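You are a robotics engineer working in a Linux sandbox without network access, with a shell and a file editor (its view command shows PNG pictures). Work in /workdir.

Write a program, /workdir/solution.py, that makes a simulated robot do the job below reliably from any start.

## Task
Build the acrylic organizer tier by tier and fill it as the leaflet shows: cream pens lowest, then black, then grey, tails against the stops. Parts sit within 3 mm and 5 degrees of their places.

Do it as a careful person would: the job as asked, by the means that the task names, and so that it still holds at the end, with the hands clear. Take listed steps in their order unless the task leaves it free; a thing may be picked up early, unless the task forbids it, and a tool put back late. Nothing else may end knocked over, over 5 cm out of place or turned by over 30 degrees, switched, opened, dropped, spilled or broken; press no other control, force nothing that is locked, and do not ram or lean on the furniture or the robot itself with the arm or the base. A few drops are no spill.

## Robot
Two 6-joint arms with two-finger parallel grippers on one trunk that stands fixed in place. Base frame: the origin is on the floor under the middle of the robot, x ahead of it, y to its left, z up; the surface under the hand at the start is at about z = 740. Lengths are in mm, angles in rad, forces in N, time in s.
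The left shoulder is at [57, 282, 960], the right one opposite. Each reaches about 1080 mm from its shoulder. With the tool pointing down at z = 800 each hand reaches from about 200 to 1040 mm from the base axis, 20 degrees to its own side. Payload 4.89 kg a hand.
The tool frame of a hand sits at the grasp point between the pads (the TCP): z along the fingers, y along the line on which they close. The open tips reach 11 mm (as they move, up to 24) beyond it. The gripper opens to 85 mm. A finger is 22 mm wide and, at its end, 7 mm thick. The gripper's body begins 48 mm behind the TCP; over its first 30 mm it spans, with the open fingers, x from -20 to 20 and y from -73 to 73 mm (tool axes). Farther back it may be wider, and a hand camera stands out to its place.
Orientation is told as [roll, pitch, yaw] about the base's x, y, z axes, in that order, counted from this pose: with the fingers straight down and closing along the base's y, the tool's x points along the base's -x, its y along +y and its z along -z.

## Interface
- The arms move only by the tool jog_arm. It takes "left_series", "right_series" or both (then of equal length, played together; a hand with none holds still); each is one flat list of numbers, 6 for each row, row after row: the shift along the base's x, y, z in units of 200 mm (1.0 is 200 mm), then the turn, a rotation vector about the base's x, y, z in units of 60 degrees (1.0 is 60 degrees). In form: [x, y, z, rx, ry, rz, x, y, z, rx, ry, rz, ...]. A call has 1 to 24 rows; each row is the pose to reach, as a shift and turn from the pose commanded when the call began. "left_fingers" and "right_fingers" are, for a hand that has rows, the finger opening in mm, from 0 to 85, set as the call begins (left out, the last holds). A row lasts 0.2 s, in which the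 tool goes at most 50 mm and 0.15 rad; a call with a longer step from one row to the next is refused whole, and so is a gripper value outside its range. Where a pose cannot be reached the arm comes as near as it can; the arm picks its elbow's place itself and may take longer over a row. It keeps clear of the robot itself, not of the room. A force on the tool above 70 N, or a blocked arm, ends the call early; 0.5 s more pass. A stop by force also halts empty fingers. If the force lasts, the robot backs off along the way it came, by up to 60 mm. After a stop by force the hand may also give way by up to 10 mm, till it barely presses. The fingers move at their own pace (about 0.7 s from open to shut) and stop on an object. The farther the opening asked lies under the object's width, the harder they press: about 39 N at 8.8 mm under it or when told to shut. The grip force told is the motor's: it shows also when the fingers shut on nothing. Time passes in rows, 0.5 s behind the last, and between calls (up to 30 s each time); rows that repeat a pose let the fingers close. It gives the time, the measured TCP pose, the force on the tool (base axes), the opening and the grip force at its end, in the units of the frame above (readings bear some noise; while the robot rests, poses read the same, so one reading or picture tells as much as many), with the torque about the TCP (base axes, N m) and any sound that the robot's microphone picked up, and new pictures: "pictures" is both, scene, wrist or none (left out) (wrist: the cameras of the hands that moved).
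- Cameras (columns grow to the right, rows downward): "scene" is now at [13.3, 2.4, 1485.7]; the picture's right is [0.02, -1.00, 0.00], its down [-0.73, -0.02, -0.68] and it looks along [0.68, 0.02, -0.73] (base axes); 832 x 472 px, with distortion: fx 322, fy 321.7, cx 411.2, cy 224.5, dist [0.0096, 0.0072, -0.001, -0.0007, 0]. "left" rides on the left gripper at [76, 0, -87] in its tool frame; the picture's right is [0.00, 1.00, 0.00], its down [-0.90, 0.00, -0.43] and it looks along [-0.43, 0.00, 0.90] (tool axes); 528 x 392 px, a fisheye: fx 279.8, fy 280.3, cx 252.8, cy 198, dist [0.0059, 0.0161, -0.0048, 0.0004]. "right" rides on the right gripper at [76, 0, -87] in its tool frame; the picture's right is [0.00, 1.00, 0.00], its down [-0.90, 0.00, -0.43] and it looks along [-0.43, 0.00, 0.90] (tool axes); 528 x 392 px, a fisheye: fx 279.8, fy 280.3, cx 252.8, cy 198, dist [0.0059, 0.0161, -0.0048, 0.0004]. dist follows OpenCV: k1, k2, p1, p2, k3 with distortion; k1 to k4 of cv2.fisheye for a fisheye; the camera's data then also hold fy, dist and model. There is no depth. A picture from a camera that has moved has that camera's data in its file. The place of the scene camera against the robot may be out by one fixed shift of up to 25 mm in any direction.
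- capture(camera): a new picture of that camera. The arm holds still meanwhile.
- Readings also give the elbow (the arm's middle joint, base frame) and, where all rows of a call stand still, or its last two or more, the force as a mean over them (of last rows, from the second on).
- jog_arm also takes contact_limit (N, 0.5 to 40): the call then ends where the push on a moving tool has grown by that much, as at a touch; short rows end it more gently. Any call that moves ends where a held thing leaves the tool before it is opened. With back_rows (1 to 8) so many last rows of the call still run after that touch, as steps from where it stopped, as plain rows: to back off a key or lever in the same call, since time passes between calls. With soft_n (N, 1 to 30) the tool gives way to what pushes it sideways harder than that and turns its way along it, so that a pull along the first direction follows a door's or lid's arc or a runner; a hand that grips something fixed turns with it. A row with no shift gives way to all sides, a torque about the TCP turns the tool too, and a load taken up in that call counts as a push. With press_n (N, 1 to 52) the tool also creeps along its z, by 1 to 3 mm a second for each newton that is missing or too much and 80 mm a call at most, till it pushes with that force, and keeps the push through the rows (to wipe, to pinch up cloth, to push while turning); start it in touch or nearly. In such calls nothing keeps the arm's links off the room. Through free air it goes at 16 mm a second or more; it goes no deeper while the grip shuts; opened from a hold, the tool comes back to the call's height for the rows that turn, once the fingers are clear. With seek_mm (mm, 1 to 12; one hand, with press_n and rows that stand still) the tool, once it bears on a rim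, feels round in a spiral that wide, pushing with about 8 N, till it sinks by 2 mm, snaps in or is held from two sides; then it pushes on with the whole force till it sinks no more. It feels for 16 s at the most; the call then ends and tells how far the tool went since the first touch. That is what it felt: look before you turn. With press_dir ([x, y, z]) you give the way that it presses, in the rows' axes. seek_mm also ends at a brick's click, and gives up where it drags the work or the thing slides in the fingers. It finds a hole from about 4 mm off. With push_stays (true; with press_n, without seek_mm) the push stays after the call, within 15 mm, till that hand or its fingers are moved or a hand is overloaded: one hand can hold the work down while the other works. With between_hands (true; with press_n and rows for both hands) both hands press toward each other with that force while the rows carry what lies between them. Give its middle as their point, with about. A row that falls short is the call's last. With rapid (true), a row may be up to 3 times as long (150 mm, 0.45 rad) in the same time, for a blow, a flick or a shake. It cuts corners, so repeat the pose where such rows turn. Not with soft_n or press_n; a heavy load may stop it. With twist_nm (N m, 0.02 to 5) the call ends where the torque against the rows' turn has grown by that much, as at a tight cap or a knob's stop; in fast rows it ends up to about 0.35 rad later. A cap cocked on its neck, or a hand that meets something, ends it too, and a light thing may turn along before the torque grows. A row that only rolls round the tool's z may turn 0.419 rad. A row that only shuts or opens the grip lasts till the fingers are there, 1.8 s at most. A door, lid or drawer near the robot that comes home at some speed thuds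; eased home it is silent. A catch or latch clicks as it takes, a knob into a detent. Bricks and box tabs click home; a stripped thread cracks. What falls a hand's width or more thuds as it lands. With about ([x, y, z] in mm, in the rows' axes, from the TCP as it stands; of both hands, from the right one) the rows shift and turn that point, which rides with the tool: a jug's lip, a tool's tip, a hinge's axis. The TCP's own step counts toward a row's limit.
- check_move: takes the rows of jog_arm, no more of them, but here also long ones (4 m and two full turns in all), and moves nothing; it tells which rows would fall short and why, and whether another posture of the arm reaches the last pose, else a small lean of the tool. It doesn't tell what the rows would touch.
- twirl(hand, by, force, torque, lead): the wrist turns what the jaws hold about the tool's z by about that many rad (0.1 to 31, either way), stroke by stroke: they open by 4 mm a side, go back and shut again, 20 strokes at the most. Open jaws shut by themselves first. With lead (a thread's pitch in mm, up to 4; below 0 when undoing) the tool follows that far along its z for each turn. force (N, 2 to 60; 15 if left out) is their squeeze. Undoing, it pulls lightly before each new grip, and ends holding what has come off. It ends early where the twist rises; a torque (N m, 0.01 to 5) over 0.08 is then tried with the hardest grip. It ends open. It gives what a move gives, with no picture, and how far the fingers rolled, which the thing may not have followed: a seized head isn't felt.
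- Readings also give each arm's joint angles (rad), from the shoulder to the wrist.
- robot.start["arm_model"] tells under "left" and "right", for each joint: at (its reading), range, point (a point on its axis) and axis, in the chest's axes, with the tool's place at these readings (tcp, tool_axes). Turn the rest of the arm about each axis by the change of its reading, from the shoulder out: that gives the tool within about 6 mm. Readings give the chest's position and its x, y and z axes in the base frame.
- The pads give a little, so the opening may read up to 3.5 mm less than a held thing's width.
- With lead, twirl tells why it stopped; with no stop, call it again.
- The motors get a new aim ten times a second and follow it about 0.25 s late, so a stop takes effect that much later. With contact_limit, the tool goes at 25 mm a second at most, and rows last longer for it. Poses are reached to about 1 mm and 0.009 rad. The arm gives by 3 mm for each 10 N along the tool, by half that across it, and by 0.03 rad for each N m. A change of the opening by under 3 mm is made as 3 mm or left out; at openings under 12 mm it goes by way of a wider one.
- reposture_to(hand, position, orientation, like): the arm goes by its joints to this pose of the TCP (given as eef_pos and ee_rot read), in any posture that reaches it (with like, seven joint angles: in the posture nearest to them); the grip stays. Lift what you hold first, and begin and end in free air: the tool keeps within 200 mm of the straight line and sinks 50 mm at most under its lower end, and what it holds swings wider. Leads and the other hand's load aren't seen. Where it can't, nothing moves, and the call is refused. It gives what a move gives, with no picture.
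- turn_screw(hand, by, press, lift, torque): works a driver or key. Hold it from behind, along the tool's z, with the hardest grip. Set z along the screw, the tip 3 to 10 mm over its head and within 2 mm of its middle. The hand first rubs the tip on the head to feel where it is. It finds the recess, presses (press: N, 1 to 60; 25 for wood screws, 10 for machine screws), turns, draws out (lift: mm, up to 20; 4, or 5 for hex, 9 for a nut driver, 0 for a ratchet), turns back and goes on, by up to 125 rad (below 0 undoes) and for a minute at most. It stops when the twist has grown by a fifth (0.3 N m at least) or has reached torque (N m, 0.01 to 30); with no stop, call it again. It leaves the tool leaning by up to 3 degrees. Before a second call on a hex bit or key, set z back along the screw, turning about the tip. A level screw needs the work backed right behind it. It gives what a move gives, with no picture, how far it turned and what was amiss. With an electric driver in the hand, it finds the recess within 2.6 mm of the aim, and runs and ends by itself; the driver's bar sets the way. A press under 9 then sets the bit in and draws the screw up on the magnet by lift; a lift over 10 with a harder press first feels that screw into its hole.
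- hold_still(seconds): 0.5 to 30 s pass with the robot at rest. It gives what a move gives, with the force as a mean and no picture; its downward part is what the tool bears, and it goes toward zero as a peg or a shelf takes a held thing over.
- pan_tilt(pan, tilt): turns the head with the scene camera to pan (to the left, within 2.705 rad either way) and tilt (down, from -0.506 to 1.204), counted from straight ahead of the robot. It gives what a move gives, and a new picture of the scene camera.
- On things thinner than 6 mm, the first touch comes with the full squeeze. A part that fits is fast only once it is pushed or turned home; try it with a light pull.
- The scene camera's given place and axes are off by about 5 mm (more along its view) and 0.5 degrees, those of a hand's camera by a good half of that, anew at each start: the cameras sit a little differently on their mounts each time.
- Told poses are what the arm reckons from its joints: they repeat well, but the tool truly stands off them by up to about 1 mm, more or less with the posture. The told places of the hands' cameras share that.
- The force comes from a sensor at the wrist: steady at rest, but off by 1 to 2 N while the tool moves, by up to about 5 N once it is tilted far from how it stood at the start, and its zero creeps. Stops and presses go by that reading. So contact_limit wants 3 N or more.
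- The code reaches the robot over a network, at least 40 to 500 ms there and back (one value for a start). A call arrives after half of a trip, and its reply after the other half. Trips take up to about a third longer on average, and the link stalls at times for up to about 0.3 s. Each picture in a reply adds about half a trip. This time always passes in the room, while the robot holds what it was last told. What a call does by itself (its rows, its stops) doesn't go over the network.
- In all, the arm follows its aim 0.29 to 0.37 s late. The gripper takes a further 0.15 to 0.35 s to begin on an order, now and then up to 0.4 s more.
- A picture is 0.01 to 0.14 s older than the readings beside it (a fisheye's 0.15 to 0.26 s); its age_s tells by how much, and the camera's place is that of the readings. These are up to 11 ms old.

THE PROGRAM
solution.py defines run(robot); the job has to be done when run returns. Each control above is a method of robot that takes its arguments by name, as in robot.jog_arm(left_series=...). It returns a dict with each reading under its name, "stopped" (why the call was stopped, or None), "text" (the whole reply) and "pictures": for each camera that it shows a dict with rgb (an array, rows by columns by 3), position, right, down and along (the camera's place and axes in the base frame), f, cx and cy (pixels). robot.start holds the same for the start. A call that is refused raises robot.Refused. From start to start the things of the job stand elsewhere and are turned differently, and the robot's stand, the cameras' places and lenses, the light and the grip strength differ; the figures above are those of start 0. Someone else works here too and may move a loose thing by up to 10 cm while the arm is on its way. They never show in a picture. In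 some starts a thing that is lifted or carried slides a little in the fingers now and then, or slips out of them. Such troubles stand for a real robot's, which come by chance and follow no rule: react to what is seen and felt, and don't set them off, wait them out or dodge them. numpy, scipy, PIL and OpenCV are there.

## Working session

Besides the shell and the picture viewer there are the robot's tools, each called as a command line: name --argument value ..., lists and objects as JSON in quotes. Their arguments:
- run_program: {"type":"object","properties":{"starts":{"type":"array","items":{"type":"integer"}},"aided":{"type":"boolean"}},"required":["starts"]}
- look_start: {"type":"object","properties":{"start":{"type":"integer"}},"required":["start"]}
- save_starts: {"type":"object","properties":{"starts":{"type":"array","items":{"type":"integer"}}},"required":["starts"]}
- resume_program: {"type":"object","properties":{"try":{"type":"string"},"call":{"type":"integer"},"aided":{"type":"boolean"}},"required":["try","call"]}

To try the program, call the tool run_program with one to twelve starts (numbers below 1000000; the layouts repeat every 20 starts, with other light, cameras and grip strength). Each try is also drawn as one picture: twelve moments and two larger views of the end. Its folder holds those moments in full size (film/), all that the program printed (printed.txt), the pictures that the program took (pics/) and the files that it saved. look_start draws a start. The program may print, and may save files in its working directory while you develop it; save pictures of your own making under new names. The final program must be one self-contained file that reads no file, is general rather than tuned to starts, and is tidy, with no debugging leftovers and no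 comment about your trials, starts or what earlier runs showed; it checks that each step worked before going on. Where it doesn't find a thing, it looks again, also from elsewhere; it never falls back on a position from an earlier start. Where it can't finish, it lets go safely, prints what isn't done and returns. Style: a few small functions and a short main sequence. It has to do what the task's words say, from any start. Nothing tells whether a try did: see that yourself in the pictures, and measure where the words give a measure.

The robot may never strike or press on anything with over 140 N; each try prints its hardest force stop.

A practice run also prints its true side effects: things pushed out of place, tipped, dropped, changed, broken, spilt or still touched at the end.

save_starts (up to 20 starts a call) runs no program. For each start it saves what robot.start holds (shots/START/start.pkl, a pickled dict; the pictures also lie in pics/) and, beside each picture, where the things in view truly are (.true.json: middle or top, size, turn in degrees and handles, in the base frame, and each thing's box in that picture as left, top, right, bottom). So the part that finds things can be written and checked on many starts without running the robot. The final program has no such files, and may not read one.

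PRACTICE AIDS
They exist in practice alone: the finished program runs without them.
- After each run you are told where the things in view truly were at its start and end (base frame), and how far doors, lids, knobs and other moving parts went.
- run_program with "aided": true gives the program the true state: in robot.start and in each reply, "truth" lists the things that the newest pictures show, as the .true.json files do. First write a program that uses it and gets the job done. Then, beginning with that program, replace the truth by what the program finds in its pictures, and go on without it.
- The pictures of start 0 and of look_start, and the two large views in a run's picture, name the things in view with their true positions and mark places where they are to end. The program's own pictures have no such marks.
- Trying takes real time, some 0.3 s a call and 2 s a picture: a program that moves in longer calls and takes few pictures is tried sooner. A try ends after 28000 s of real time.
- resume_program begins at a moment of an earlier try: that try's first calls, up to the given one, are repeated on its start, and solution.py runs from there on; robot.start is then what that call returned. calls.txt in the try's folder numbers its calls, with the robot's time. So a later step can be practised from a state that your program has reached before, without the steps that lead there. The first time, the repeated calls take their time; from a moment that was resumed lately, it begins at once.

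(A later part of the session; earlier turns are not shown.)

```bash
cd /workdir && ls && cat src/a_geometry.py src/b_parts.py src/c_vision.py
```

```text
c1.py
d1.py
dbg.py
g1.py
g2.pkl
g2.py
geo.py
lib.py
mk.sh
mont.py
mot.py
o1.py
o2.py
o3.py
o4.py
o5.py
o6.py
o7.py
o8.py
off.py
pens.pkl
pics
proto.py
runs
shots
solution.py
src
start0
t1.py
t2.py
t3.py
v
"""Builds the three-tier acrylic pen organizer and fills it as the leaflet shows.

Poses are 4x4 matrices, lengths mm, angles degrees. The parts are found and measured
by fitting their edges to the pictures of the hand cameras.
"""
from dataclasses import dataclass

import cv2
import numpy as np
from numpy.linalg import inv, norm
from scipy.spatial.transform import Rotation


# ---------------------------------------------------------------- geometry

def pose(x=0., y=0., z=0., yaw=0., pitch=0., roll=0.):
    T = np.eye(4)
    T[:3, :3] = Rotation.from_euler('xyz', [roll, pitch, yaw], degrees=True).as_matrix()
    T[:3, 3] = x, y, z
    return T


def from_vector(v):
    """The pose given by a shift and a rotation vector (rad)."""
    T = pose(*v[:3])
    T[:3, :3] = Rotation.from_rotvec(v[3:]).as_matrix()
    return T


def to_vector(T):
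    return np.r_[T[:3, 3], Rotation.from_matrix(T[:3, :3]).as_rotvec()]


def apply(T, points):
    return points @ T[:3, :3].T + T[:3, 3]


def unit(v):
    return v / (norm(v, axis=-1, keepdims=True) + 1e-9)


def wrap(angle):
    return (angle + 180) % 360 - 180


def yaw_of(T):
    return np.degrees(np.arctan2(-T[0, 1], T[1, 1]))


def level(T):
    """T with its tilt taken out."""
    return pose(*T[:3, 3], yaw_of(T))


def raised(T, by):
    return pose(z=by) @ T


def at_height(T, z):
    return raised(T, z - T[2, 3])


def apart(A, B):
    """Distance and angle between two poses."""
    v = to_vector(inv(A) @ B)
    return norm(v[:3]), np.degrees(norm(v[3:]))


def grid(*axes):
    return np.stack(np.meshgrid(*axes, indexing='ij'), -1).reshape(-1, len(axes)).astype(float)


SAME, HALF_TURN, DOWN = pose(), pose(yaw=180), pose(pitch=180)
X, Y, Z = np.eye(3)


# ---------------------------------------------------------------- the parts
# A part's origin is the middle of its underside (of a pen: of its axis); y points to
# the stop wall or the pen's tail. An edge sample holds its place, its direction, the
# normals of the two faces that meet there and, on the side of a rod, the rod's radius.

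TABLE, BOARD, TIER, PLATE = 740, 18, 42, 4
NOTCHES, SIDES = (-39, -13, 13, 39), (-70, 70)


def line(a, b, n1=0 * X, n2=0 * X, radius=0):
    length = norm(b - a)
    steps = np.linspace(1.5, length - 1.5, max(2, int(length / 2.5))) if length > 4 else []
    return [np.r_[a + unit(b - a) * s, unit(b - a), n1, n2, radius] for s in steps]


def rod(a, b, radius, rim):
    """A cylinder whose ends are rounded off by rim."""
    axis = unit(b - a)
    around = [np.cos(t) * X + np.sin(t) * np.cross(axis, X) for t in np.radians(range(0, 360, 20))]
    ends = [np.r_[end + n * (radius - rim), np.cross(n, axis), n, out, 0]
            for end, out in ((a, -axis), (b, axis)) for n in around]
    return line(a, b, radius=radius) + line(a, b, radius=-radius) + ends


def prism(outline, y0, y1):
    """An outline in x and z, drawn out along y."""
    a = np.array([(x, y0, z) for x, z in outline], float)
    b, depth = np.roll(a, -1, 0), (y1 - y0) * Y
    n = unit(np.cross(Y, b - a))
    return [sample for i in range(len(a)) for sample in line(a[i], b[i], n[i], -Y)
            + line(a[i] + depth, b[i] + depth, n[i], Y) + line(a[i], a[i] + depth, n[i], n[i - 1])]


def block(x, y0, y1, z0, z1):
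    return prism([(-x, z0), (x, z0), (x, z1), (-x, z1)], y0, y1)


def comb(y0, y1, z, floor):
    notch = [(9.5, 8), (6.5, 5), (6.5, 0), (-6.5, 0), (-6.5, 5), (-9.5, 8)]
    teeth = [(x + dx, z + floor + dz) for x in NOTCHES[::-1] for dx, dz in notch]
    return prism([(-52, z), (52, z), (52, z + floor + 8), *teeth, (-52, z + floor + 8)], y0, y1)


def pins(x, z0, z1):
    return [s for y in (-36, 36) for s in rod(np.array([x, y, z0]), np.array([x, y, z1]), 3, .3)]


def deck(x, y, z):
    """Edges and boxes of a plate that bears the two combs and the stop wall."""
    plate = [sample for sample in block(x, -y, y, 0, z) if sample[2] > z - .1]
    edges = plate + comb(-46.1, -34.1, z, 15) + comb(22.9, 28.9, z, 5.9) + block(52, 50, 56, z, z + 21.9)
    return np.array(edges), [((-52, y0, z), (52, y1, z + h)) for y0, y1, h in ((-46, -34, 15), (23, 29, 6), (50, 56, 22))]


def bar(height, extra=()):
    return np.array([*block(6, -52, 52, 0, height), *extra]), [((-6, -52, 0), (6, 52, height))]


@dataclass(eq=False)
class Shape:
    name: str
    edges: np.ndarray
    boxes: list = ()            # solid stuff, which hides what lies behind it
    top: tuple = ()             # half width, half length and height of the outline from above
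    grasp: tuple = ()           # the TCP's x, y, z and yaw
    width: float = 12           # what the fingers close on


BASE = Shape('base', *deck(83.6, 62.9, 17.3), (83.6, 62.9, 17.3))
REST = Shape('pen rest', *deck(79, 56, 3.1), (79, 56, 3.1), (0, -8.6, 20.3, 0), 75)
RISER = Shape('riser', *bar(37.5, pins(0, 37.5, 49)), (6, 52, 37.5), (0, 0, 44, 90))
RAIL = Shape('rail', *bar(23.5), (6, 52, 23.5), (0, 0, 35, 90))
PEN = Shape('pen', np.array(rod(-68.8 * Y, 68.8 * Y, 5.9, .5)), [((-4, -69, -4), (4, 69, 4))],
            (6, 69, 0), (0, 8, 18, 90))


# ---------------------------------------------------------------- vision

def sample(image, uv):
    flat = uv.astype(np.float32).reshape(len(uv), -1, 2)
    return cv2.remap(image, flat, None, cv2.INTER_CUBIC).reshape(*uv.shape[:-1], -1)


def gradients(image):
    smooth = cv2.GaussianBlur(image.astype(np.float32), (0, 0), .6)
    return [cv2.Scharr(smooth, -1, *d) / 32 for d in ((1, 0), (0, 1))]


def tip_reach(gap):
    """How far the finger tips stand beyond the TCP at this opening."""
    return np.sqrt(57.15 ** 2 - (gap / 2 - 5) ** 2) - 32.75


def hand_boxes(gap):
    """The fingers, their links and the gripper's body, in the tool frame."""
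    inner, tip = gap / 2, tip_reach(gap)
    finger = [((-12, inner - 1, tip - 40), (12, inner + 11, tip + 1)),
              ((-15, inner + 1, tip - 55), (15, inner + 32, tip - 37)),
              ((-20, inner, -85), (20, max(66, inner + 32), tip - 55))]
    return [np.sort(np.multiply(box, (1, s, 1)), 0) for box in finger for s in (1, -1)] + [((-32, -38, -90), (32, 38, -64))]


def camera_pose(picture):
    return np.r_[np.column_stack([picture[k] for k in ('right', 'down', 'along', 'position')]), [[0, 0, 0, 1]]]


class View:
    """A picture of a hand's camera."""

    def __init__(self, picture, hand):
        self.picture, self.hand, self.told = picture, hand, camera_pose(picture)
        self.image = picture['rgb'].astype(np.float32)
        self.gx, self.gy = gradients(self.image)
        self.grain = 1.5 + 1.5 * np.median(norm(self.gx, axis=2))
        self.tool = self.told @ inv(hand.bracket)
        self.held = []
        self.free = np.pad(np.ones(np.subtract(self.image.shape[:2], 8), np.uint8), 4)
        for low, high in hand_boxes(hand.gap):
            corners = self.project(self.tool, grid(*np.linspace(low, high, 3).T))
            cv2.fillConvexPoly(self.free, cv2.convexHull(corners.astype(np.int32)), 0)

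    @property
    def camera(self):
        return self.told @ self.hand.correction

    def pixels(self, q):
        """Where the fisheye shows points that are given in its own frame."""
        p, r = self.picture, norm(q[..., :2], axis=-1) + 1e-9
        angle = np.arctan2(r, q[..., 2])
        scale = angle * np.polyval([*p['dist'][::-1], 1], np.minimum(angle, 1.3) ** 2) / r
        return q[..., :2] * scale[..., None] * [p['f'], p['fy']] + [p['cx'], p['cy']]

    def project(self, T, points):
        return self.pixels(apply(inv(self.camera) @ T, points))

    def shows(self, uv):
        u, v = np.moveaxis(np.clip(uv, 0, np.subtract(self.free.shape[::-1], 1)).astype(int), -1, 0)
        return self.free[v, u] > 0

    def colours(self, T, points):
        """The colours at these points of a part; nan where the picture doesn't show them."""
        uv = self.project(T, points)
        return np.where(self.shows(uv)[..., None], sample(self.image, uv).clip(1), np.nan)

    def outline(self, shape, T, hiding):
        """The edge points of a part that can be seen, their pixels and their normals there."""
        p, d, n1, n2, radius = np.split(shape.edges, [3, 6, 9, 12], 1)
        eye = self.camera[:3, 3]
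        sight = unit(apply(inv(T), eye) - p)
        p = p + unit(np.cross(d, sight)) * radius
        uv = self.project(T, p)
        along = self.project(T, p + .5 * d) - uv
        seen = (np.maximum((sight * n1).sum(1), (sight * n2).sum(1)) > .1) | (radius[:, 0] != 0)
        seen &= self.shows(uv) & (norm(along, axis=1) > .1) & ~hidden(eye, apply(T, p), [(shape, T), *hiding, *self.held])
        return p[seen], uv[seen], unit(along[seen])[:, ::-1] * [1, -1], abs(d[seen, 1]) > .99

    def contrast(self, uv, normal):
        """Squared colour gradient across and along lines with these normals."""
        gx, gy, nx, ny = sample(self.gx, uv), sample(self.gy, uv), normal[..., :1], normal[..., 1:]
        return ((gx * nx + gy * ny) ** 2).sum(-1), ((gy * nx - gx * ny) ** 2).sum(-1)

    def match(self, shape, T, span, hiding=()):
        """For each edge point, the picture's edge within span pixels: place, normal and weight."""
        p, uv, normal, _ = self.outline(shape, T, hiding)
        if not len(p):
            return self, p, uv, normal, np.zeros(0)
        steps = np.arange(-span, span + .01, .25)
        across, along = self.contrast(uv[:, None] + steps[:, None] * normal[:, None], normal[:, None])
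        left, middle, right = across[:, :-2], across[:, 1:-1], across[:, 2:]
        peak = (middle - along[:, 1:-1]).clip(0) * (middle > left) * (middle >= right)
        best = np.arange(len(p)), (peak ** .25 * np.exp(-.5 * (steps[1:-1] / span) ** 2)).argmax(1)
        fine = (left - right)[best] / np.minimum((left - 2 * middle + right)[best], -1e-6)
        shift = steps[best[1] + 1] + .125 * fine.clip(-1, 1)
        return self, p, uv + normal * shift[:, None], normal, peak[best] / (peak[best] + 2 * self.grain ** 2)

    def score(self, shape, T, hiding=()):
        """About 0 where the picture has none of the part's edges, toward 1 where it has all."""
        p, uv, normal, lengthwise = self.outline(shape, T, hiding)
        if len(p) < 12:
            return 0.
        across, along = self.contrast(uv, normal)
        agree = (across - along) / (across + along + self.grain ** 2)
        return float(np.sqrt(np.prod([max(0, agree[k].sum() / (k.sum() + 2)) for k in (lengthwise, ~lengthwise)])))


def hidden(eye, points, parts):
    behind = np.zeros(len(points), bool)
    for shape, T in parts:
        origin = apply(inv(T), eye)
        ray = apply(inv(T), points) - origin + 1e-9
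        for low, high in shape.boxes:
            a, b = (np.add(low, .4) - origin) / ray, (np.subtract(high, .4) - origin) / ray
            enter, leave = np.minimum(a, b).max(1), np.maximum(a, b).min(1)
            behind |= (enter < leave) & (enter < .99) & (leave > 0)
    return behind


def solve(matches, T, prior, spread, tolerance, calibrate=False):
    """Moves T (and, to calibrate, the camera on its mount) so that the matched edges meet."""
    hand, count = matches[0][0].hand, 12 if calibrate else 6
    stiffness = np.r_[spread[:3], np.radians(spread[3:]), 6, 6, 6, .015, .015, .015] ** -2.
    for _ in range(3):
        H = np.diag(stiffness)
        rhs = -stiffness * np.r_[to_vector(inv(prior) @ T), to_vector(hand.correction)]
        for view, p, uv, normal, weight in matches:
            C = inv(view.camera) @ T
            q = apply(C, p)
            at = view.pixels(q)
            slope = np.stack([((view.pixels(q + e / 100) - at) * normal).sum(1) * 100 for e in (X, Y, Z)], 1)
            error, local = ((uv - at) * normal).sum(1), slope @ C[:3, :3]
            J = np.c_[local, np.cross(p, local), -slope, -np.cross(q, slope)]
            weight = weight / (1 + (error / tolerance) ** 2) ** 2
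            H, rhs = H + (J.T * weight) @ J, rhs + J.T @ (weight * error)
        step = np.linalg.solve(H[:count, :count], rhs[:count])
        T = T @ from_vector(step[:6])
        if calibrate:
            hand.correction = hand.correction @ from_vector(step[6:])
    return T


FLAT = (9, 9, .05, .02, .02, 5)


def fit(views, shape, prior, spread=FLAT, hiding=(), spans=(5, 3, 2, 1.5)):
    """The pose near the prior that suits the views best; spread tells how far off the prior may be."""
    T = prior
    for span in spans:
        T = solve([view.match(shape, T, span, hiding) for view in views], T, prior, spread, max(.45, span / 3))
    return T


def rectangles(view, shape, z, count):
    """Poses at which the view, laid flat, has an outline like the top of a part that stands at z."""
    half_x, half_y, top = shape.top
    height = view.camera[2, 3] - z - top
    step = max(1., height / 220)
    middle = view.camera[:2, 3] + view.camera[:2, 2] * height * .6
    axis = np.arange(-1.15 * height - 60, 1.15 * height + 60, step)
    uv = view.project(pose(*middle, z + top), grid(axis, axis, [0])).reshape(len(axis), len(axis), 2)
    gx, gy = gradients(sample(view.image, uv))
    turn = ((gy + 1j * gx) ** 2).sum(2) / ((gx ** 2 + gy ** 2).sum(2) + view.grain ** 2) * view.shows(uv)
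    turn = cv2.GaussianBlur(np.dstack([turn.real, turn.imag]).astype(np.float32), (0, 0), .7)
    margin = int(np.hypot(half_x, half_y) / step) + 2
    turn = np.pad(turn, ((margin, margin), (margin, margin), (0, 0)))
    sides = [(grid((-half_x, half_x), np.arange(-half_y, half_y, .5), [0]), 0),
             (grid(np.arange(-half_x, half_x, .25), (-half_y, half_y), [0]), 90)]
    best, best_yaw = np.zeros((2, len(axis), len(axis)))
    for yaw in np.arange(0, 180, 2.5):
        template = np.zeros((2 * margin + 1, 2 * margin + 1, 2), np.float32)
        for points, facing in sides:
            i, j, _ = np.rint(apply(pose(yaw=yaw), points) / step + margin).astype(int).T
            double = np.radians(2 * (yaw + facing))
            np.add.at(template, (i, j), np.array([np.cos(double), np.sin(double)]) / sum(len(s) for s, _ in sides))
        response = cv2.matchTemplate(turn, template, cv2.TM_CCORR)
        best, best_yaw = np.maximum(best, response), np.where(response > best, yaw, best_yaw)
    peaks = np.argwhere((best == cv2.dilate(best, np.ones((7, 7)))) & (best > .22))
    peaks = sorted(map(tuple, peaks), key=lambda k: -best[k])
    return [pose(*(middle + axis[list(k)]), z, best_yaw[k]) for k in peaks[:count]]


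# Brightness of a pen's cap, its silver ring, its barrel and its second ring.
PEN_BANDS = {'cream': (60, 200, 215, 70), 'black': (60, 170, 60, 230), 'grey': (80, 180, 150, 250)}


def read_pen(view, T):
    """How much the bands at T are like a pen's that has its cap toward -y, and like which pen's."""
    y = np.arange(-66, 66, .5)
    facing = unit(apply(inv(T), view.camera[:3, 3]) * (1, 0, 1))
    rim = 6 * unit(facing + np.outer((-.6, -.3, 0, .3, .6), np.cross(Y, facing)))
    colours = np.median(view.colours(T, np.outer(y, Y)[:, None] + rim), 1)
    light, rings = colours.mean(1), abs(y + 20) < 15
    if np.isnan(light[abs(y + 20) < 20]).any() or np.isnan(light).mean() > .3:
        return 0, None
    blur = 2.8 * norm(view.camera[:3, 3] - T[:3, 3]) / view.picture['f']
    bands = np.array([np.select([y < -24.5, y < -22.5, abs(y + 16.5) < .8], [cap, silver, ring], barrel)
                      for cap, silver, barrel, ring in PEN_BANDS.values()], np.float32)
    bands = cv2.GaussianBlur(bands, (0, 0), blur, sigmaY=.01)[:, rings]
    shifted = np.array([np.roll(light, shift)[rings] for shift in range(-8, 9)])
    likeness = (unit(shifted - shifted.mean(1, keepdims=True)) @ unit(bands - bands.mean(1, keepdims=True)).T).max(0)
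    colour = list(PEN_BANDS)[likeness.argmax()]
    cap, barrel = np.nanpercentile(light[y < -30], 75), np.nanpercentile(light[y > -12], 25)
    tint = np.nanmedian(colours, 0)
    plain = np.ptp(tint) < .22 * tint.max() and np.ptp(light[rings]) > 18
    return likeness.max() * (plain and cap < 165 and (barrel > 1.1 * cap) == (colour != 'black')), colour


def recognise(view, shape, finish, T):
    """T (of a pen: turned so that y points to the tail) if what is there has the part's colours, else None."""
    if shape is PEN:
        (likeness, colour), T = max(((read_pen(view, P), P) for P in (T, T @ HALF_TURN)), key=lambda r: r[0][0])
        return T if colour == finish and likeness > (.7 if colour == 'black' else .85) else None
    half_x, half_y, top = shape.top
    along = np.linspace(-.9, .9, 15) * half_y
    face = view.colours(T, grid(np.linspace(-.6, .6, 5) * half_x, along, [top]))
    if np.isnan(face).mean() > .25:
        return None
    red, green, blue = face = np.nanmedian(face, 0)
    suits = green > 1.12 * blue and red > .97 * green if finish == 'wood' else red < 1.4 * blue
    if shape is RISER:
        suits &= all((view.colours(T, grid((-1.5, 0, 1.5), (y - 1.5, y, y + 1.5), (40, 44, 48))).mean(1)
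                      < .75 * face.mean()).any() for y in (-36, 36))
    return T if suits and face.mean() > 95 else None


def sightings(view, shape, finish, z):
    """The parts of this shape and finish that stand at about height z, the clearest first."""
    slim, found, kept = shape.top[0] < 10, [], []
    slopes = (0, -8, 8) if shape is PEN and z > TABLE + 25 else (0,)
    for guess in rectangles(view, shape, z, 60 if slim else 10):
        for turn in [pose(roll=slope) for slope in slopes] if slim else (SAME, HALF_TURN):
            T = recognise(view, shape, finish, fit([view], shape, guess @ turn, spans=(3, 2, 1.5)))
            if T is not None:
                found.append((view.score(shape, T), T))
    for clearness, T in sorted(found, key=lambda f: -f[0]):
        overlaps = any((abs(apply(inv(other), T[:3, 3]))[:2] < np.add(shape.top[:2], 5)).all() for other in kept)
        if clearness > .28 and not overlaps:
            kept.append(T)
    return kept


def triangulate(views, shape, T):
    """The pose of a part that the first view shows at T, its height and slope taken from all views."""
    ray = T[:3, 3] - views[0].camera[:3, 3]
    starts = [pose(*ray * rise / ray[2]) @ T for rise in (0, -5, 5, 11, 18)]
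    spread = (9, 9, 6, 6, .01, 5) if shape is PEN else (9, 9, 6, 1, 1, 5)
    return max((fit(views, shape, start, spread) for start in starts), key=lambda P: score(views, shape, P))


def score(views, shape, T, hiding=()):
    return np.mean([view.score(shape, T, hiding) for view in views])
```

```bash
cd /workdir && cat src/d_hand.py src/e_job.py
```

```text
# ---------------------------------------------------------------- the arms

class Hand:
    """One arm with its gripper and camera."""

    def __init__(self, robot, side):
        self.robot, self.side = robot, side
        self.shoulder = np.add(robot.start['arm_model'][side]['point'][0], robot.start['chest position'])
        self.home = pose(480, self.shoulder[1], 1000) @ DOWN
        self.read(robot.start)
        self.aim = self.at
        self.bracket = inv(self.at) @ camera_pose(robot.start['pictures'][side])
        self.correction, self.looks = SAME, 1

    def read(self, reply):
        roll, pitch, yaw = np.degrees(reply[f'{self.side}_ee_rot'])
        self.at = pose(*reply[f'{self.side}_eef_pos'], yaw, pitch, roll) @ DOWN
        self.gap = reply[f'{self.side}_finger_gap']

    def posture(self, T):
        """The arm's heading, the wrist's turn and the reach that is left, with the tool at T."""
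        wrist = T[:3, 3] - 242 * T[:3, 2] - self.shoulder
        heading = np.arctan2(wrist[1], wrist[0]) + np.sign(self.shoulder[1]) * np.arcsin(134 / max(134, norm(wrist[:2])))
        across = np.cos(heading) * Y - np.sin(heading) * X
        link = wrist - across * (wrist @ across) - 100 * unit(np.cross(T[:3, 2], across))
        return np.degrees(heading), wrap(yaw_of(T) - np.degrees(heading)), 812 - norm(link)

    def ease(self, T):
        """How far the pose is from the arm's limits; below zero it is beyond them."""
        _, turn, reach = self.posture(T)
        return min(reach, 3 * (173 - abs(turn)))

    def reachable(self, T):
        """T, or a pose near it that is within the arm's limits."""
        while self.posture(T)[2] < 5:
            T = pose(*5 * unit(self.shoulder[:2] - T[:2, 3])) @ T
        turn = self.posture(T)[1]
        return T @ pose(yaw=turn - np.clip(turn, -172, 172))

    def path(self, goal, step):
        """Poses on the straight way to the goal; the wrist turns the way that it has room for."""
        ends = []
        for T in (self.aim, goal):
            yaw = sum(self.posture(T)[:2])
            ends.append(np.r_[T[:3, 3], yaw, to_vector(pose(yaw=-yaw) @ T @ DOWN)[3:]])
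        change = ends[1] - ends[0]
        count = int(max(norm(change[:3]) / step, (np.radians(abs(change[3])) + norm(change[4:])) / .135)) + 1
        return [pose(*v[:4]) @ from_vector(np.r_[0, 0, 0, v[4:]]) @ DOWN for v in np.linspace(*ends, count + 1)[1:]]

    def move(self, goal, step=35, fingers=None, wait=1, **options):
        """Goes straight to the goal; tells whether it got there."""
        path = self.path(goal, step) + [goal] * wait
        if fingers is not None:
            options[f'{self.side}_fingers'] = float(fingers)
        for first in range(0, len(path), 22):
            start, part = self.aim, path[first:first + 22]
            rows = [np.r_[(T - start)[:3, 3] / 200, to_vector(T @ inv(start))[3:] * 3 / np.pi] for T in part]
            reply = self.robot.jog_arm(**{f'{self.side}_series': np.ravel(rows).tolist()}, **options)
            self.read(reply)
            if reply['stopped'] or 'out of reach' in reply['text']:
                self.aim = self.at
                return False
            self.aim = part[-1]
        return True

    def grip(self, gap):
        self.move(self.aim, fingers=gap, wait=0)

    def look(self):
        picture = self.robot.capture(camera=self.side)['pictures'][self.side]
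        self.looks += 1
        self.bracket = self.bracket @ from_vector(to_vector(inv(self.at @ self.bracket) @ camera_pose(picture)) / self.looks)
        view = View(picture, self)
        self.aim = self.aim @ from_vector(to_vector(inv(self.aim) @ view.tool) / 2)
        return view


# ---------------------------------------------------------------- the job

class Unfinished(Exception):
    """The job can't go on."""


@dataclass(eq=False)
class Step:
    """A part as the leaflet has it: its place on the base, and the pins that it goes onto."""
    shape: Shape
    finish: str
    place: np.ndarray
    pins: Shape = None


def leaflet():
    def onto(sides, z0, z1):
        return Shape('pins', np.array([edge for x in sides for edge in pins(x, z0, z1)]))

    steps = []
    for tier, colour in enumerate(('cream', 'black', 'grey')):
        z = BOARD + tier * TIER
        steps += [Step(PEN, colour, pose(x, 29, z + 5.15, roll=-8.2) @ pose(0, -50.8, 6)) for x in NOTCHES]
        side = (RISER, 'acrylic') if tier < 2 else (RAIL, 'wood')
        steps += [Step(*side, pose(x, 0, z), onto([x], z - .7, z + (7 if tier else 10))) for x in SIDES]
        if tier < 2:
            steps.append(Step(REST, 'acrylic', pose(z=z + TIER - PLATE), onto(SIDES, z + 37.5, z + 49)))
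    return steps


def grasps(shape, T):
    """The two poses in which a hand takes the part at T from above."""
    x, y, z, yaw = shape.grasp
    if shape is PEN:
        z = max(z, TABLE + 29.5 - T[2, 3] - 3.5 * (T[2, 3] < TABLE + 8))
    return [pose(*apply(T, np.array([x, y, 0])) + z * Z, yaw_of(T) + yaw + turn) @ DOWN for turn in (0, 180)]


def room(tool, gap, points):
    """How far the hand, on its way down to this pose, stays from the points."""
    q = apply(inv(tool), points)
    boxes = [*hand_boxes(gap), ((-42, -42, -300), (42, 42, -64)), ((40, -28, -130), (108, 28, -62))]
    outside = [np.maximum(np.subtract(low, q) * (1, 1, 0), q - high).clip(0) for low, high in boxes]
    return norm(outside, axis=2).min()


STATIONS = grid((540, 680, 430), range(-400, 601, 200))
PROBES = [(0, 0)] + [(r * np.cos(a), r * np.sin(a)) for r, count in ((1.1, 6), (2.2, 11))
                     for a in np.linspace(0, 2 * np.pi, count, endpoint=False)]


class Job:
    def __init__(self, robot):
        self.robot, self.hands = robot, (Hand(robot, 'left'), Hand(robot, 'right'))
        self.hand, self.base, self.views = None, None, []
        self.steps, self.built = leaflet(), [Step(BASE, 'wood', SAME)]
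        self.hints, self.origins = {}, {}

    # ---- what is built so far

    def left_to_do(self):
        return [step for step in self.steps if step not in self.built]

    def top_tier(self):
        """The highest deck and the parts that stand on it."""
        return self.built[max(i for i, step in enumerate(self.built) if step.shape in (BASE, REST)):]

    def standing(self, steps, but=None):
        return [(step.shape, self.base @ step.place) for step in steps if step is not but]

    def points(self, steps):
        return np.vstack([apply(T, shape.edges[:, :3]) for shape, T in self.standing(steps)])

    def ceiling(self):
        """The height above which nothing is in the way."""
        return max(TABLE + 70, self.points(self.built)[:, 2].max() + 20 if self.base is not None else 0)

    def over_base(self, T, margin=0):
        return self.base is not None and (abs(apply(inv(self.base), T[:3, 3])[:2]) < np.add(BASE.top[:2], margin)).all()

    # ---- getting about

    def use(self, hand):
        if hand is not self.hand:
            for other in self.hands:
                if other is not hand:
                    self.park(other)
            self.hand, self.views = hand, []

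    def park(self, hand):
        for T in (at_height(hand.aim, max(hand.aim[2, 3], hand.home[2, 3])), hand.home):
            if max(apart(hand.aim, T)) > 3:
                hand.move(hand.reachable(T))

    def travel(self, goal, below=25, fingers=None):
        """Goes up till what hangs so far below the TCP clears everything, across, and down to the goal."""
        hand, z = self.hand, self.ceiling() + below
        for T in (at_height(hand.aim, max(z, hand.aim[2, 3])), at_height(goal, max(z, goal[2, 3]))):
            if max(apart(hand.aim, T)) > 3 and max(apart(T, goal)) > 3 and not hand.move(hand.reachable(T), wait=0):
                return False
        return hand.move(hand.reachable(goal), fingers=fingers)

    def look_down(self, T, yaw, aside, height):
        """A view of the place T from that height, the hand turned to yaw and shifted aside."""
        self.travel(pose(*T[:2, 3], max(T[2, 3] + height, self.ceiling() + 25), yaw) @ pose(10, aside) @ DOWN, fingers=85)
        return self.hand.look()

    # ---- finding things

    def overviews(self, near):
        """Views of the table, from over this place first and then from farther and farther off."""
        others = sorted(STATIONS, key=lambda station: norm(station - near))
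        for x, y, z in [(near[0] - 60, near[1], 1000), *((x, y, 1070) for x, y in others)]:
            goal = pose(x, y, z) @ DOWN
            self.use(max(self.hands, key=lambda hand: hand.ease(goal) + 150 * (hand is self.hand)))
            self.travel(goal, fingers=85)
            yield self.hand.look()

    def loose_parts(self, view, step):
        """The parts for this step that the view shows and that aren't built in, the most likely first."""
        shape, low = step.shape, TABLE + (16 if step.shape is PEN else 4)
        found = [T for T in sightings(view, shape, step.finish, low) if not self.over_base(T)]
        clearest = max((view.score(shape, T) for T in found), default=0)
        found.sort(key=lambda T: norm((T - self.base)[:2, 3]) + 1000 * (view.score(shape, T) < .7 * clearest))
        if self.over_base(pose(*self.hints.get(step.finish + shape.name, (0, 0))), 100):
            high = sightings(view, shape, step.finish, (self.base @ step.place)[2, 3] + 4)
            found = [T for T in high if self.over_base(T, 40) and not self.is_built_in(shape, T)] + found
        return found

    def is_built_in(self, shape, T):
        return any(other is shape and abs(apply(inv(P), T[:3, 3])[0]) < 7 and abs(wrap(2 * (yaw_of(T) - yaw_of(P)))) < 12
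                   for other, P in self.standing(self.top_tier()))

    def find_base(self):
        """Finds the organizer by its highest deck."""
        deck = self.top_tier()[0]
        for view in self.overviews(np.array([600, 70]) if self.base is None else self.base[:2, 3]):
            found = sightings(view, deck.shape, deck.finish, TABLE + deck.place[2, 3])
            if found and view.score(deck.shape, found[0]) > .3:
                self.base = found[0] @ inv(deck.place)
                return
        raise Unfinished('the base was not found')

    def calibrate(self, hand):
        """Finds how the hand's camera sits on its mount, from views of the bare base."""
        for _ in range(3):
            self.use(hand)
            hand.correction, heading = SAME, hand.posture(self.base @ DOWN)[0]
            views = [self.look_down(self.base, heading + turn, aside, height)
                     for turn, aside, height in ((-110, 0, 130), (0, -30, 170), (0, 25, 90), (110, 0, 130))]
            seen = [(view, T) for view in views for T in sightings(view, BASE, 'wood', TABLE)[:1]]
            if len(seen) == len(views):
                matches = [view.match(BASE, fit([view], BASE, T, (9, 9, 9, 2, 2, 5)), 1.5) for view, T in seen]
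                T = prior = seen[0][1]
                for tolerance in (30, 8, 2, .7, .5, .45):
                    T = solve(matches, T, prior, FLAT, tolerance, calibrate=True)
                    if tolerance < 8:
                        matches = [view.match(BASE, T, 2) for view in views]
                if all(view.score(BASE, T) > .8 * view.score(BASE, alone) for view, alone in seen):
                    self.base = T
                    return
            self.find_base()
        raise Unfinished(f'the {hand.side} camera could not be calibrated')

    def survey(self):
        """Measures the organizer from two sides."""
        hand, (deck, *parts) = self.hand, self.top_tier()
        for _ in range(3):
            self.use(hand)
            T = self.base @ deck.place
            self.views = [self.look_down(T, yaw_of(hand.aim), aside, 100) for aside in (-35, 35)]
            T = fit(self.views, deck.shape, T, FLAT, self.standing(parts), (7, 5, 3, 2, 1.5))
            self.base = T @ inv(deck.place)
            if min(view.score(deck.shape, T, self.standing(parts)) for view in self.views) > .25:
                return
            self.find_base()
        raise Unfinished('the organizer could not be measured')

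    def sits_right(self, step):
        """Whether the last survey shows this part in its place."""
        place, others = self.base @ step.place, self.standing(self.top_tier(), but=step)
        T = fit(self.views, step.shape, place, (4, 4, 3, 2, .01 if step.shape is PEN else 2, 3), others)
        offset = to_vector(inv(place) @ T)
        facing = step.shape is not PEN or any(
            P is not None and P[:3, 1] @ T[:3, 1] > 0 for P in (recognise(v, PEN, step.finish, T) for v in self.views))
        return (facing and score(self.views, step.shape, T, others) > .25
                and norm(offset[:2]) < 2.2 and abs(offset[2]) < 3 and np.degrees(norm(offset[3:])) < 3.5)

    # ---- handling things

    def choose(self, shape, T, goals, hands):
        """The hand, its pose at the part and the part's goal that leave the arm and the hand most room."""
        def merit(option):
            hand, grasp, goal = option
            ease = [hand.ease(raised(P, by)) for P in (grasp, goal @ inv(T) @ grasp) for by in (0, 40)]
            own_side = hand.shoulder[1] * (T - self.base)[1, 3] > 0
            return 3 * min(*ease, 8) + min(*ease, 40) / 4 + min(room(grasp, shape.width + 10, obstacles), 20) + 12 * own_side

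        obstacles = self.points(self.built)
        return max(((hand, grasp, goal) for hand in hands for grasp in grasps(shape, T) for goal in goals), key=merit)

    def inspect(self, step, guess, goals):
        """Measures a part from close by, with the hand ending over it; None if it isn't there."""
        hand, shape = self.hand, step.shape
        yaw = yaw_of(self.choose(shape, guess, goals, [hand])[1])
        first = self.look_down(guess, yaw, 40, 95 + shape.top[2])
        found = [T for T in sightings(first, shape, step.finish, guess[2, 3]) if not self.is_built_in(shape, T)
                 and self.over_base(T) <= (guess[2, 3] > TABLE + 17)]
        if not found:
            return None
        T = min(found, key=lambda P: apart(P, guess)[0])
        self.travel(raised(self.choose(shape, T, goals, [hand])[1], 55), fingers=min(83, shape.width + 11))
        views = first, hand.look()
        T = recognise(views[1], shape, step.finish, triangulate(views, shape, T))
        if T is None or min(view.score(shape, T) for view in views) < .33:
            return None
        foot = T[2, 3] - TABLE - 6 * (shape is PEN)
        return T if -3 < foot < 8 or foot > 0 and (shape is PEN or self.over_base(T, 20)) else None

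    def pick(self, shape, T, grasp):
        """Takes the part at T; gives its pose in the hand, or None."""
        hand = self.hand
        self.travel(raised(grasp, 45)) if max(apart(hand.aim, raised(grasp, 55))) > 12 else None
        hand.move(raised(grasp, 32), wait=0)
        hand.move(grasp, 5, contact_limit=6)
        if apart(hand.at, grasp)[0] < 3.5:
            hand.grip(0)
            if abs(hand.gap - shape.width) < 2.5:
                view = hand.look()
                held = from_vector(to_vector(inv(view.tool) @ grasp) * (1, 0, 1, 0, 1, 0)) @ inv(grasp) @ T
                self.grip_view = view
                hand.move(raised(hand.aim, 40), 10, wait=0)
                return held
        self.let_go(shape)
        return None

    def holds(self, shape):
        return self.hand.gap > shape.width - 2.5

    def let_go(self, shape):
        hand = self.hand
        hand.move(hand.aim, fingers=shape.width + 7, wait=2)
        hand.move(hand.reachable(raised(hand.aim, 35)), 10, wait=0)

    def in_hand(self, view, shape, held):
        """The part's pose in the hand now, should it have slid."""
        spread = (abs(held[:3, :3].T) @ np.array([(4, .3, 3), (.2, 3, .2)]).T).T.ravel()
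        before, now = (inv(v.tool) @ fit([v], shape, v.tool @ held, spread) for v in (self.grip_view, view))
        slide = to_vector(now @ inv(before)) * (1, 0, 1, 0, 1, 0)
        return from_vector(slide) @ held if abs(slide[0]) > 1.5 or abs(slide[2]) > 4 or abs(slide[4]) > .06 else held

    def seat(self, step, held, turn):
        """Brings the held part to its place and feels it home; tells whether it got there."""
        hand, shape, place = self.hand, step.shape, step.place @ turn
        below = -apply(DOWN @ held, shape.edges[:, :3])[:, 2].min() + 6 * (shape is PEN)
        if not self.travel(raised(self.base @ place @ inv(held), 28), below):
            return False
        view = hand.look()
        held = self.in_hand(view, shape, held)
        view.held = [(shape, view.tool @ held)]
        frame = self.base
        if step.pins:
            frame = fit(self.views, step.pins, frame, (.8, .8, .05, .02, .02, .8), self.standing(self.top_tier()), (3, 2, 1.5))
        short, press = (pose(y=-2.2), -.4) if shape is PEN else (SAME, .7)
        for i, (x, y) in enumerate(PROBES):
            goal = frame @ pose(x, y) @ place @ short @ inv(held)
            hand.move(raised(goal, 26 if shape is PEN else 15), 10)
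            hand.move(raised(goal, -press), 2, contact_limit=5)
            if not self.holds(shape):
                return False
            if hand.at[2, 3] < goal[2, 3] + 2.5:
                if shape is PEN:
                    hand.move(raised(frame @ place @ pose(y=.4) @ inv(held), -press), 1)
                return True
            hand.move(at_height(hand.aim, goal[2, 3] + (26 if shape is PEN else 15)), 10, wait=0)
        return False

    def set_down(self, shape, held, T):
        """Lays the held part down at T, off the organizer."""
        goal = T @ inv(held)
        if self.travel(raised(goal, 30), 50):
            self.hand.move(raised(goal, -.5), 3, contact_limit=5)
        self.let_go(shape)

    def fetch(self, step, goals, wanted=lambda T: True):
        """Finds a part for the step and takes it: gives where it lay, its pose in the hand and the goal that suits."""
        key = step.finish + step.shape.name
        for view in self.overviews(self.hints.get(key, self.base[:2, 3])):
            for guess in list(filter(wanted, self.loose_parts(view, step)))[:4]:
                self.use(self.choose(step.shape, guess, goals, self.hands)[0])
                if not self.views:
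                    self.survey()
                T = self.inspect(step, guess, goals)
                if T is not None:
                    _, grasp, goal = self.choose(step.shape, T, goals, [self.hand])
                    self.hints[key] = T[:2, 3]
                    return T, self.pick(step.shape, T, grasp), goal
        raise Unfinished(f'no loose {step.finish} {step.shape.name} was found')

    def install(self, step):
        """One try at a step; afterwards only those parts count as built that are seen in their places."""
        turns = (SAME, HALF_TURN) if step.shape in (RISER, RAIL) else (SAME,)
        goals = [self.base @ step.place @ turn for turn in turns]
        origin, held, goal = self.fetch(step, goals)
        if held is None:
            return
        if self.seat(step, held, inv(goals[0]) @ goal):
            self.let_go(step.shape)
            self.built.append(step)
            self.origins[step] = origin
        elif self.holds(step.shape):
            self.set_down(step.shape, held, origin)
        else:
            self.hints[step.finish + step.shape.name] = self.hand.at[:2, 3]
        self.survey()
        for other in self.top_tier():
            if other.shape is not BASE and not self.sits_right(other):
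                self.built.remove(other)
                self.hints[other.finish + other.shape.name] = (self.base @ other.place)[:2, 3]

    def make_room(self, rest):
        """Moves rails that would be hard to reach beside the full organizer to where this rest lay."""
        def cramped(T):
            return room(grasps(RAIL, T)[0], 23, self.points(self.steps)) < 12

        step, spots = self.steps[-1], [level(self.origins[rest]) @ pose(x, yaw=0) for x in (-30, 30)]
        for _ in range(4):
            view = next(self.overviews(self.hints['acrylicriser']))
            if not spots or not any(map(cramped, self.loose_parts(view, step))):
                return
            self.hints['woodrail'] = self.hints['acrylicriser']
            _, held, goal = self.fetch(step, [spots[0], spots[0] @ HALF_TURN], cramped)
            if held is not None:
                self.set_down(RAIL, held, goal)
                spots.pop(0)


def run(robot):
    job = Job(robot)
    try:
        job.find_base()
        for hand in job.hands:
            job.calibrate(hand)
        first_rest = job.steps[6]
        for _ in range(45):
            if not job.left_to_do():
                break
            step = job.left_to_do()[0]
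            job.install(step)
            if step is first_rest and step in job.built:
                job.make_room(step)
    except Unfinished as reason:
        print(f'Stopped: {reason}.')
    for hand in job.hands:
        job.park(hand)
    for step in job.left_to_do():
        print(f'Not done: {step.finish} {step.shape.name} at {step.place[:3, 3].round()} on the base.')
```

```bash
cd /workdir && cat dbg.py mk.sh off.py o2.py; ls runs
```

```text
# ======================= debug wrapper =======================
import pickle as _pk, time as _tm, functools as _ft, traceback as _tb
_LOG=open('log.txt','w'); _S={'n':0,'clock':0,'views':[],'known':{},'t0':_tm.time(),'on':False,'truth':None}
def fmt(T): return None if T is None else ' '.join('%.1f'%x for x in np.r_[T[:3,3], Rotation.from_matrix(T[:3,:3]).as_euler('xyz',degrees=True)])
def log(*a): print('%4d %5.0f'%(_S['n'],_S['clock']),*a,file=_LOG,flush=True)
class _Robot:
    def __init__(s,r): s.r=r; s.start=r.start; s.Refused=r.Refused; s.watch(r.start.get('truth')); _S['on']=True
    def watch(s,truth):
        for t in truth or []:
            k=_S['known'].setdefault(t['name'],[])
            if not any(norm(np.subtract(t['centre'],c))<3.5 for c in k):
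                k.append(t['centre'])
                if _S['on']: log('      TRUTH',t['name'],t['centre'],t['yaw'],t['tilt'])
    def __getattr__(s,name):
        def call(**kw):
            rep=getattr(s.r,name)(**kw); _S['n']+=1; _S['clock']=rep.get('clock',_S['clock'])
            if name=='capture': s.watch(rep.get('truth')); _S['truth']=rep.get('truth')
            side='left' if 'left_series' in kw else 'right'
            if rep.get('stopped'): log('   STOP',rep['stopped'][:110],rep.get(side+'_eef_pos'),rep.get(side+'_finger_gap'),rep.get(side+'_ft_force'))
            for k in rep:
                if 'out of reach' in k or 'sound' in k or 'heard' in k: log('   NOTE',k,rep[k])
            return rep
        return call
def _wrap(cls,name,after):
    f=getattr(cls,name)
    def g(self,*a,**k):
        r=f(self,*a,**k); after(self,r,*a,**k); return r
    setattr(cls,name,g)
def _look(h,v):
    v.id=len(_S['views']); _S['views'].append(dict(side=h.side,gap=h.gap,correction=h.correction,bracket=h.bracket,call=_S['n'],told=v.told,truth=_S['truth'])); _pk.dump(_S['views'],open('views.pkl','wb'))
_wrap(Hand,'look',_look)
_wrap(Job,'find_base',lambda j,r:log('BASE',fmt(j.base)))
_wrap(Job,'calibrate',lambda j,r,h:log('CALIB',h.side,fmt(j.base),'|',fmt(h.correction)))
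def _sv(j,r):
    d,*p=j.top_tier(); log('  survey',j.hand.side[0],'v',[v.id for v in j.views],fmt(j.base),[round(v.score(d.shape,j.base@d.place,j.standing(p)),2) for v in j.views])
_wrap(Job,'survey',_sv)
def _sr(j,r,step):
    place,others=j.base@step.place,j.standing(j.top_tier(),but=step)
    T=fit(j.views,step.shape,place,(4,4,3,2,.01 if step.shape is PEN else 2,3),others)
    if not r or step is j.built[-1]: log('  sits' if r else '  !!!SITS NOT',j.steps.index(step),step.shape.name,fmt(inv(place)@T),[round(v.score(step.shape,T,others),2) for v in j.views])
_wrap(Job,'sits_right',_sr)
_wrap(Job,'loose_parts',lambda j,r,v,step:log('  loose v',v.id,j.hand.side[0],[(int(T[0,3]),int(T[1,3]),int(T[2,3]),round(v.score(step.shape,T),2)) for T in r]))
_tri=triangulate
def triangulate(views,shape,T):
    P=_tri(views,shape,T); log('  tri v',[v.id for v in views],fmt(P),[round(v.score(shape,P),2) for v in views]); return P
_wrap(Job,'inspect',lambda j,r,step,g,goals:r is None and log('  !!!REJECT',fmt(g)))
_wrap(Job,'pick',lambda j,r,shape,T,G:log('  pick' if r is not None else '  !!!PICK FAILED',j.hand.side[0],j.hand.gap,fmt(r)))
def _ih(j,r,view,shape,held):
    spread=(abs(held[:3,:3].T)@np.array([(4,.3,3),(.2,3,.2)]).T).T.ravel(); o=[]
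    for v in (j.grip_view,view):
        T=fit([v],shape,v.tool@held,spread); o+=[fmt(inv(v.tool)@T@inv(held)),round(v.score(shape,T),2),'|']
    log('  inhand v',j.grip_view.id,view.id,*o,'' if r is held else '!!!SLID '+fmt(r@inv(held)))
_wrap(Job,'in_hand',_ih)
_wrap(Job,'seat',lambda j,r,step,held,turn:log('  seat' if r else '  !!!SEAT FAILED',fmt(inv(j.base@step.place@turn)@j.hand.at@held),j.hand.gap))
_wrap(Job,'set_down',lambda j,r,shape,held,T:log('  set_down',shape.name,fmt(T)))
_inst=Job.install
def _install(j,step):
    log('STEP',j.steps.index(step),step.finish,step.shape.name,'real %d'%(_tm.time()-_S['t0'])); return _inst(j,step)
Job.install=_install
_run=run
def run(robot):
    try: _run(_Robot(robot))
    except Exception: log(_tb.format_exc()); raise
    log('END real %d'%(_tm.time()-_S['t0']))
#!/bin/sh
cd /workdir
if [ "$1" = final ]; then cat src/[a-z]_*.py > solution.py; else cat src/[a-z]_*.py dbg.py $1 > solution.py; fi
python3 -c "import ast;ast.parse(open('solution.py').read())" && wc -l solution.py
import glob,json,pickle,time,re,sys
src=''.join(open(f).read() for f in sorted(glob.glob('/workdir/src/[a-z]_*.py')))
exec(compile(src,'core','exec'))
import lib
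from mont import mont
def fmt(T): return np.round(np.r_[T[:3,3], Rotation.from_matrix(T[:3,:3]).as_euler('xyz',degrees=True)],2).tolist()
class FakeHand:
    def __init__(s,gap=85,corr=SAME): s.gap,s.correction,s.bracket=gap,corr,pose(76,0,-87,90,0,-25.5)
def mkview(path,gap=85,corr=SAME): return View(lib.load(path),FakeHand(gap,corr))
def corr_of(run,side):
    l=[x for x in open(run+'/printed.txt') if x.startswith('calib')][side=='right']; v=eval(l[l.rindex('['):]); return pose(*v[:3],v[5],v[4],v[3])
def draw(view,items,sc=2,mask=False):
    im=cv2.resize(view.picture['rgb'][:,:,::-1],None,fx=sc,fy=sc,interpolation=cv2.INTER_CUBIC)
    if mask: im[cv2.resize(view.free,None,fx=sc,fy=sc)==0]|=np.array([80,0,0],np.uint8)
    for it in items:
        shape,T,label=it[:3]; col=it[3] if len(it)>3 else (0,0,255)
        p,uv,n,_=view.outline(shape,T,[])
        for a in (uv+.5)*sc-.5: cv2.circle(im,tuple(np.rint(a*16).astype(int)),6,col,-1,cv2.LINE_AA,4)
        if label: cv2.putText(im,label,tuple(((view.project(T,np.zeros(3))+.5)*sc).astype(int)),0,.45,(0,255,255),1)
    return im
from off import *
def truth(s):
    t=json.load(open(f'shots/{s}/pics/000_scene.true.json')); return t if isinstance(t,list) else t.get('things',t)
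LAY={(0,0):('black',0),(0,1):('cream',0),(0,2):('grey',0),(0,3):('cream',0),(0,4):('black',1),(0,5):('grey',0),(1,0):('cream',1),(1,1):('grey',0),(1,2):('black',0),(1,3):('grey',1),(1,4):('black',0),(1,5):('cream',0)}
def things(s):
    tr=truth(s)
    def get(n): return [pose(*t['centre'][:2],t['foot_top_z'][0],t['yaw']) for t in tr if t['name']==n]
    c=get('calligraphy pen')[0]@pose(z=6,yaw=180)
    out=[(PEN,c@pose((col-2)*28,row*156,0,180*f),k) for (row,col),(k,f) in LAY.items()]
    out+=[(BASE,get('organizer base')[0],'')]+[(RISER,T,'') for T in get('acrylic riser')]+[(REST,T,'') for T in get('acrylic pen rest')]+[(RAIL,T@pose(180),'') for T in get('acrylic pen rest')]
    return out
if __name__=='__main__':
  data=[]
  for s in range(20):
    v=mkview(f'shots/{s}/pics/000_right.png'); c=[fit([v],PEN,T,spans=(3,2,1.5)) for T in rectangles(v,PEN,756,50)]
    for sh,P,k in things(s):
        if sh is not PEN: continue
        if not v.shows(v.project(P,grid([0],[-69,0,69],[0]))).all(): continue
        m=[T for T in c if norm(T[:2,3]-P[:2,3])<14 and abs(wrap(2*(yaw_of(T)-yaw_of(P))))<10 and np.ptp(np.nanmedian(v.colours(T,grid([0],np.arange(-60,60,3),[0])),0)[:2])<25]
        if not m: print('miss',s,k,fmt(P)); continue
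        T=max(m,key=lambda T:v.score(PEN,T))
        if abs(wrap(yaw_of(T)-yaw_of(P)))>90: T=T@HALF_TURN
        data.append((s,k,v.score(PEN,T),v.colours(T,grid(np.arange(-12,12.1,.5),np.arange(-75,75.1,.5),[0]).reshape(49,301,3))))
  pickle.dump(data,open('pens.pkl','wb'))
  cols=[]
  for k in ('cream','black','grey'):
    d=[x for x in data if x[1]==k]; print(k,len(d),np.round(np.percentile([x[2] for x in d],[0,10,50]),2))
    cap=np.array([np.nanmedian(x[3][20:29,20:90].reshape(-1,3),0) for x in d]); bar=np.array([np.nanmedian(x[3][20:29,130:280].reshape(-1,3),0) for x in d])
    for n,a in (('cap',cap.mean(1)),('bar',bar.mean(1)),('ratio',bar.mean(1)/cap.mean(1)),('r/g',bar[:,0]/bar[:,1]),('b/g',bar[:,2]/bar[:,1]),('cap r/g',cap[:,0]/cap[:,1]),('cap b/g',cap[:,2]/cap[:,1])): print('  ',n,np.round(np.percentile(a,[0,5,50,95,100]),2))
    cols.append(np.vstack([np.nan_to_num(x[3])[:,:,::-1].clip(0,255).astype(np.uint8) for x in d[::3][:18]]))
  mont(cols,3,1.4)
002_start4
003_start4
004_start4
005_start4
006_start0
006_start1
006_start2
006_start3
006_start5
006_start7
007_start0
```

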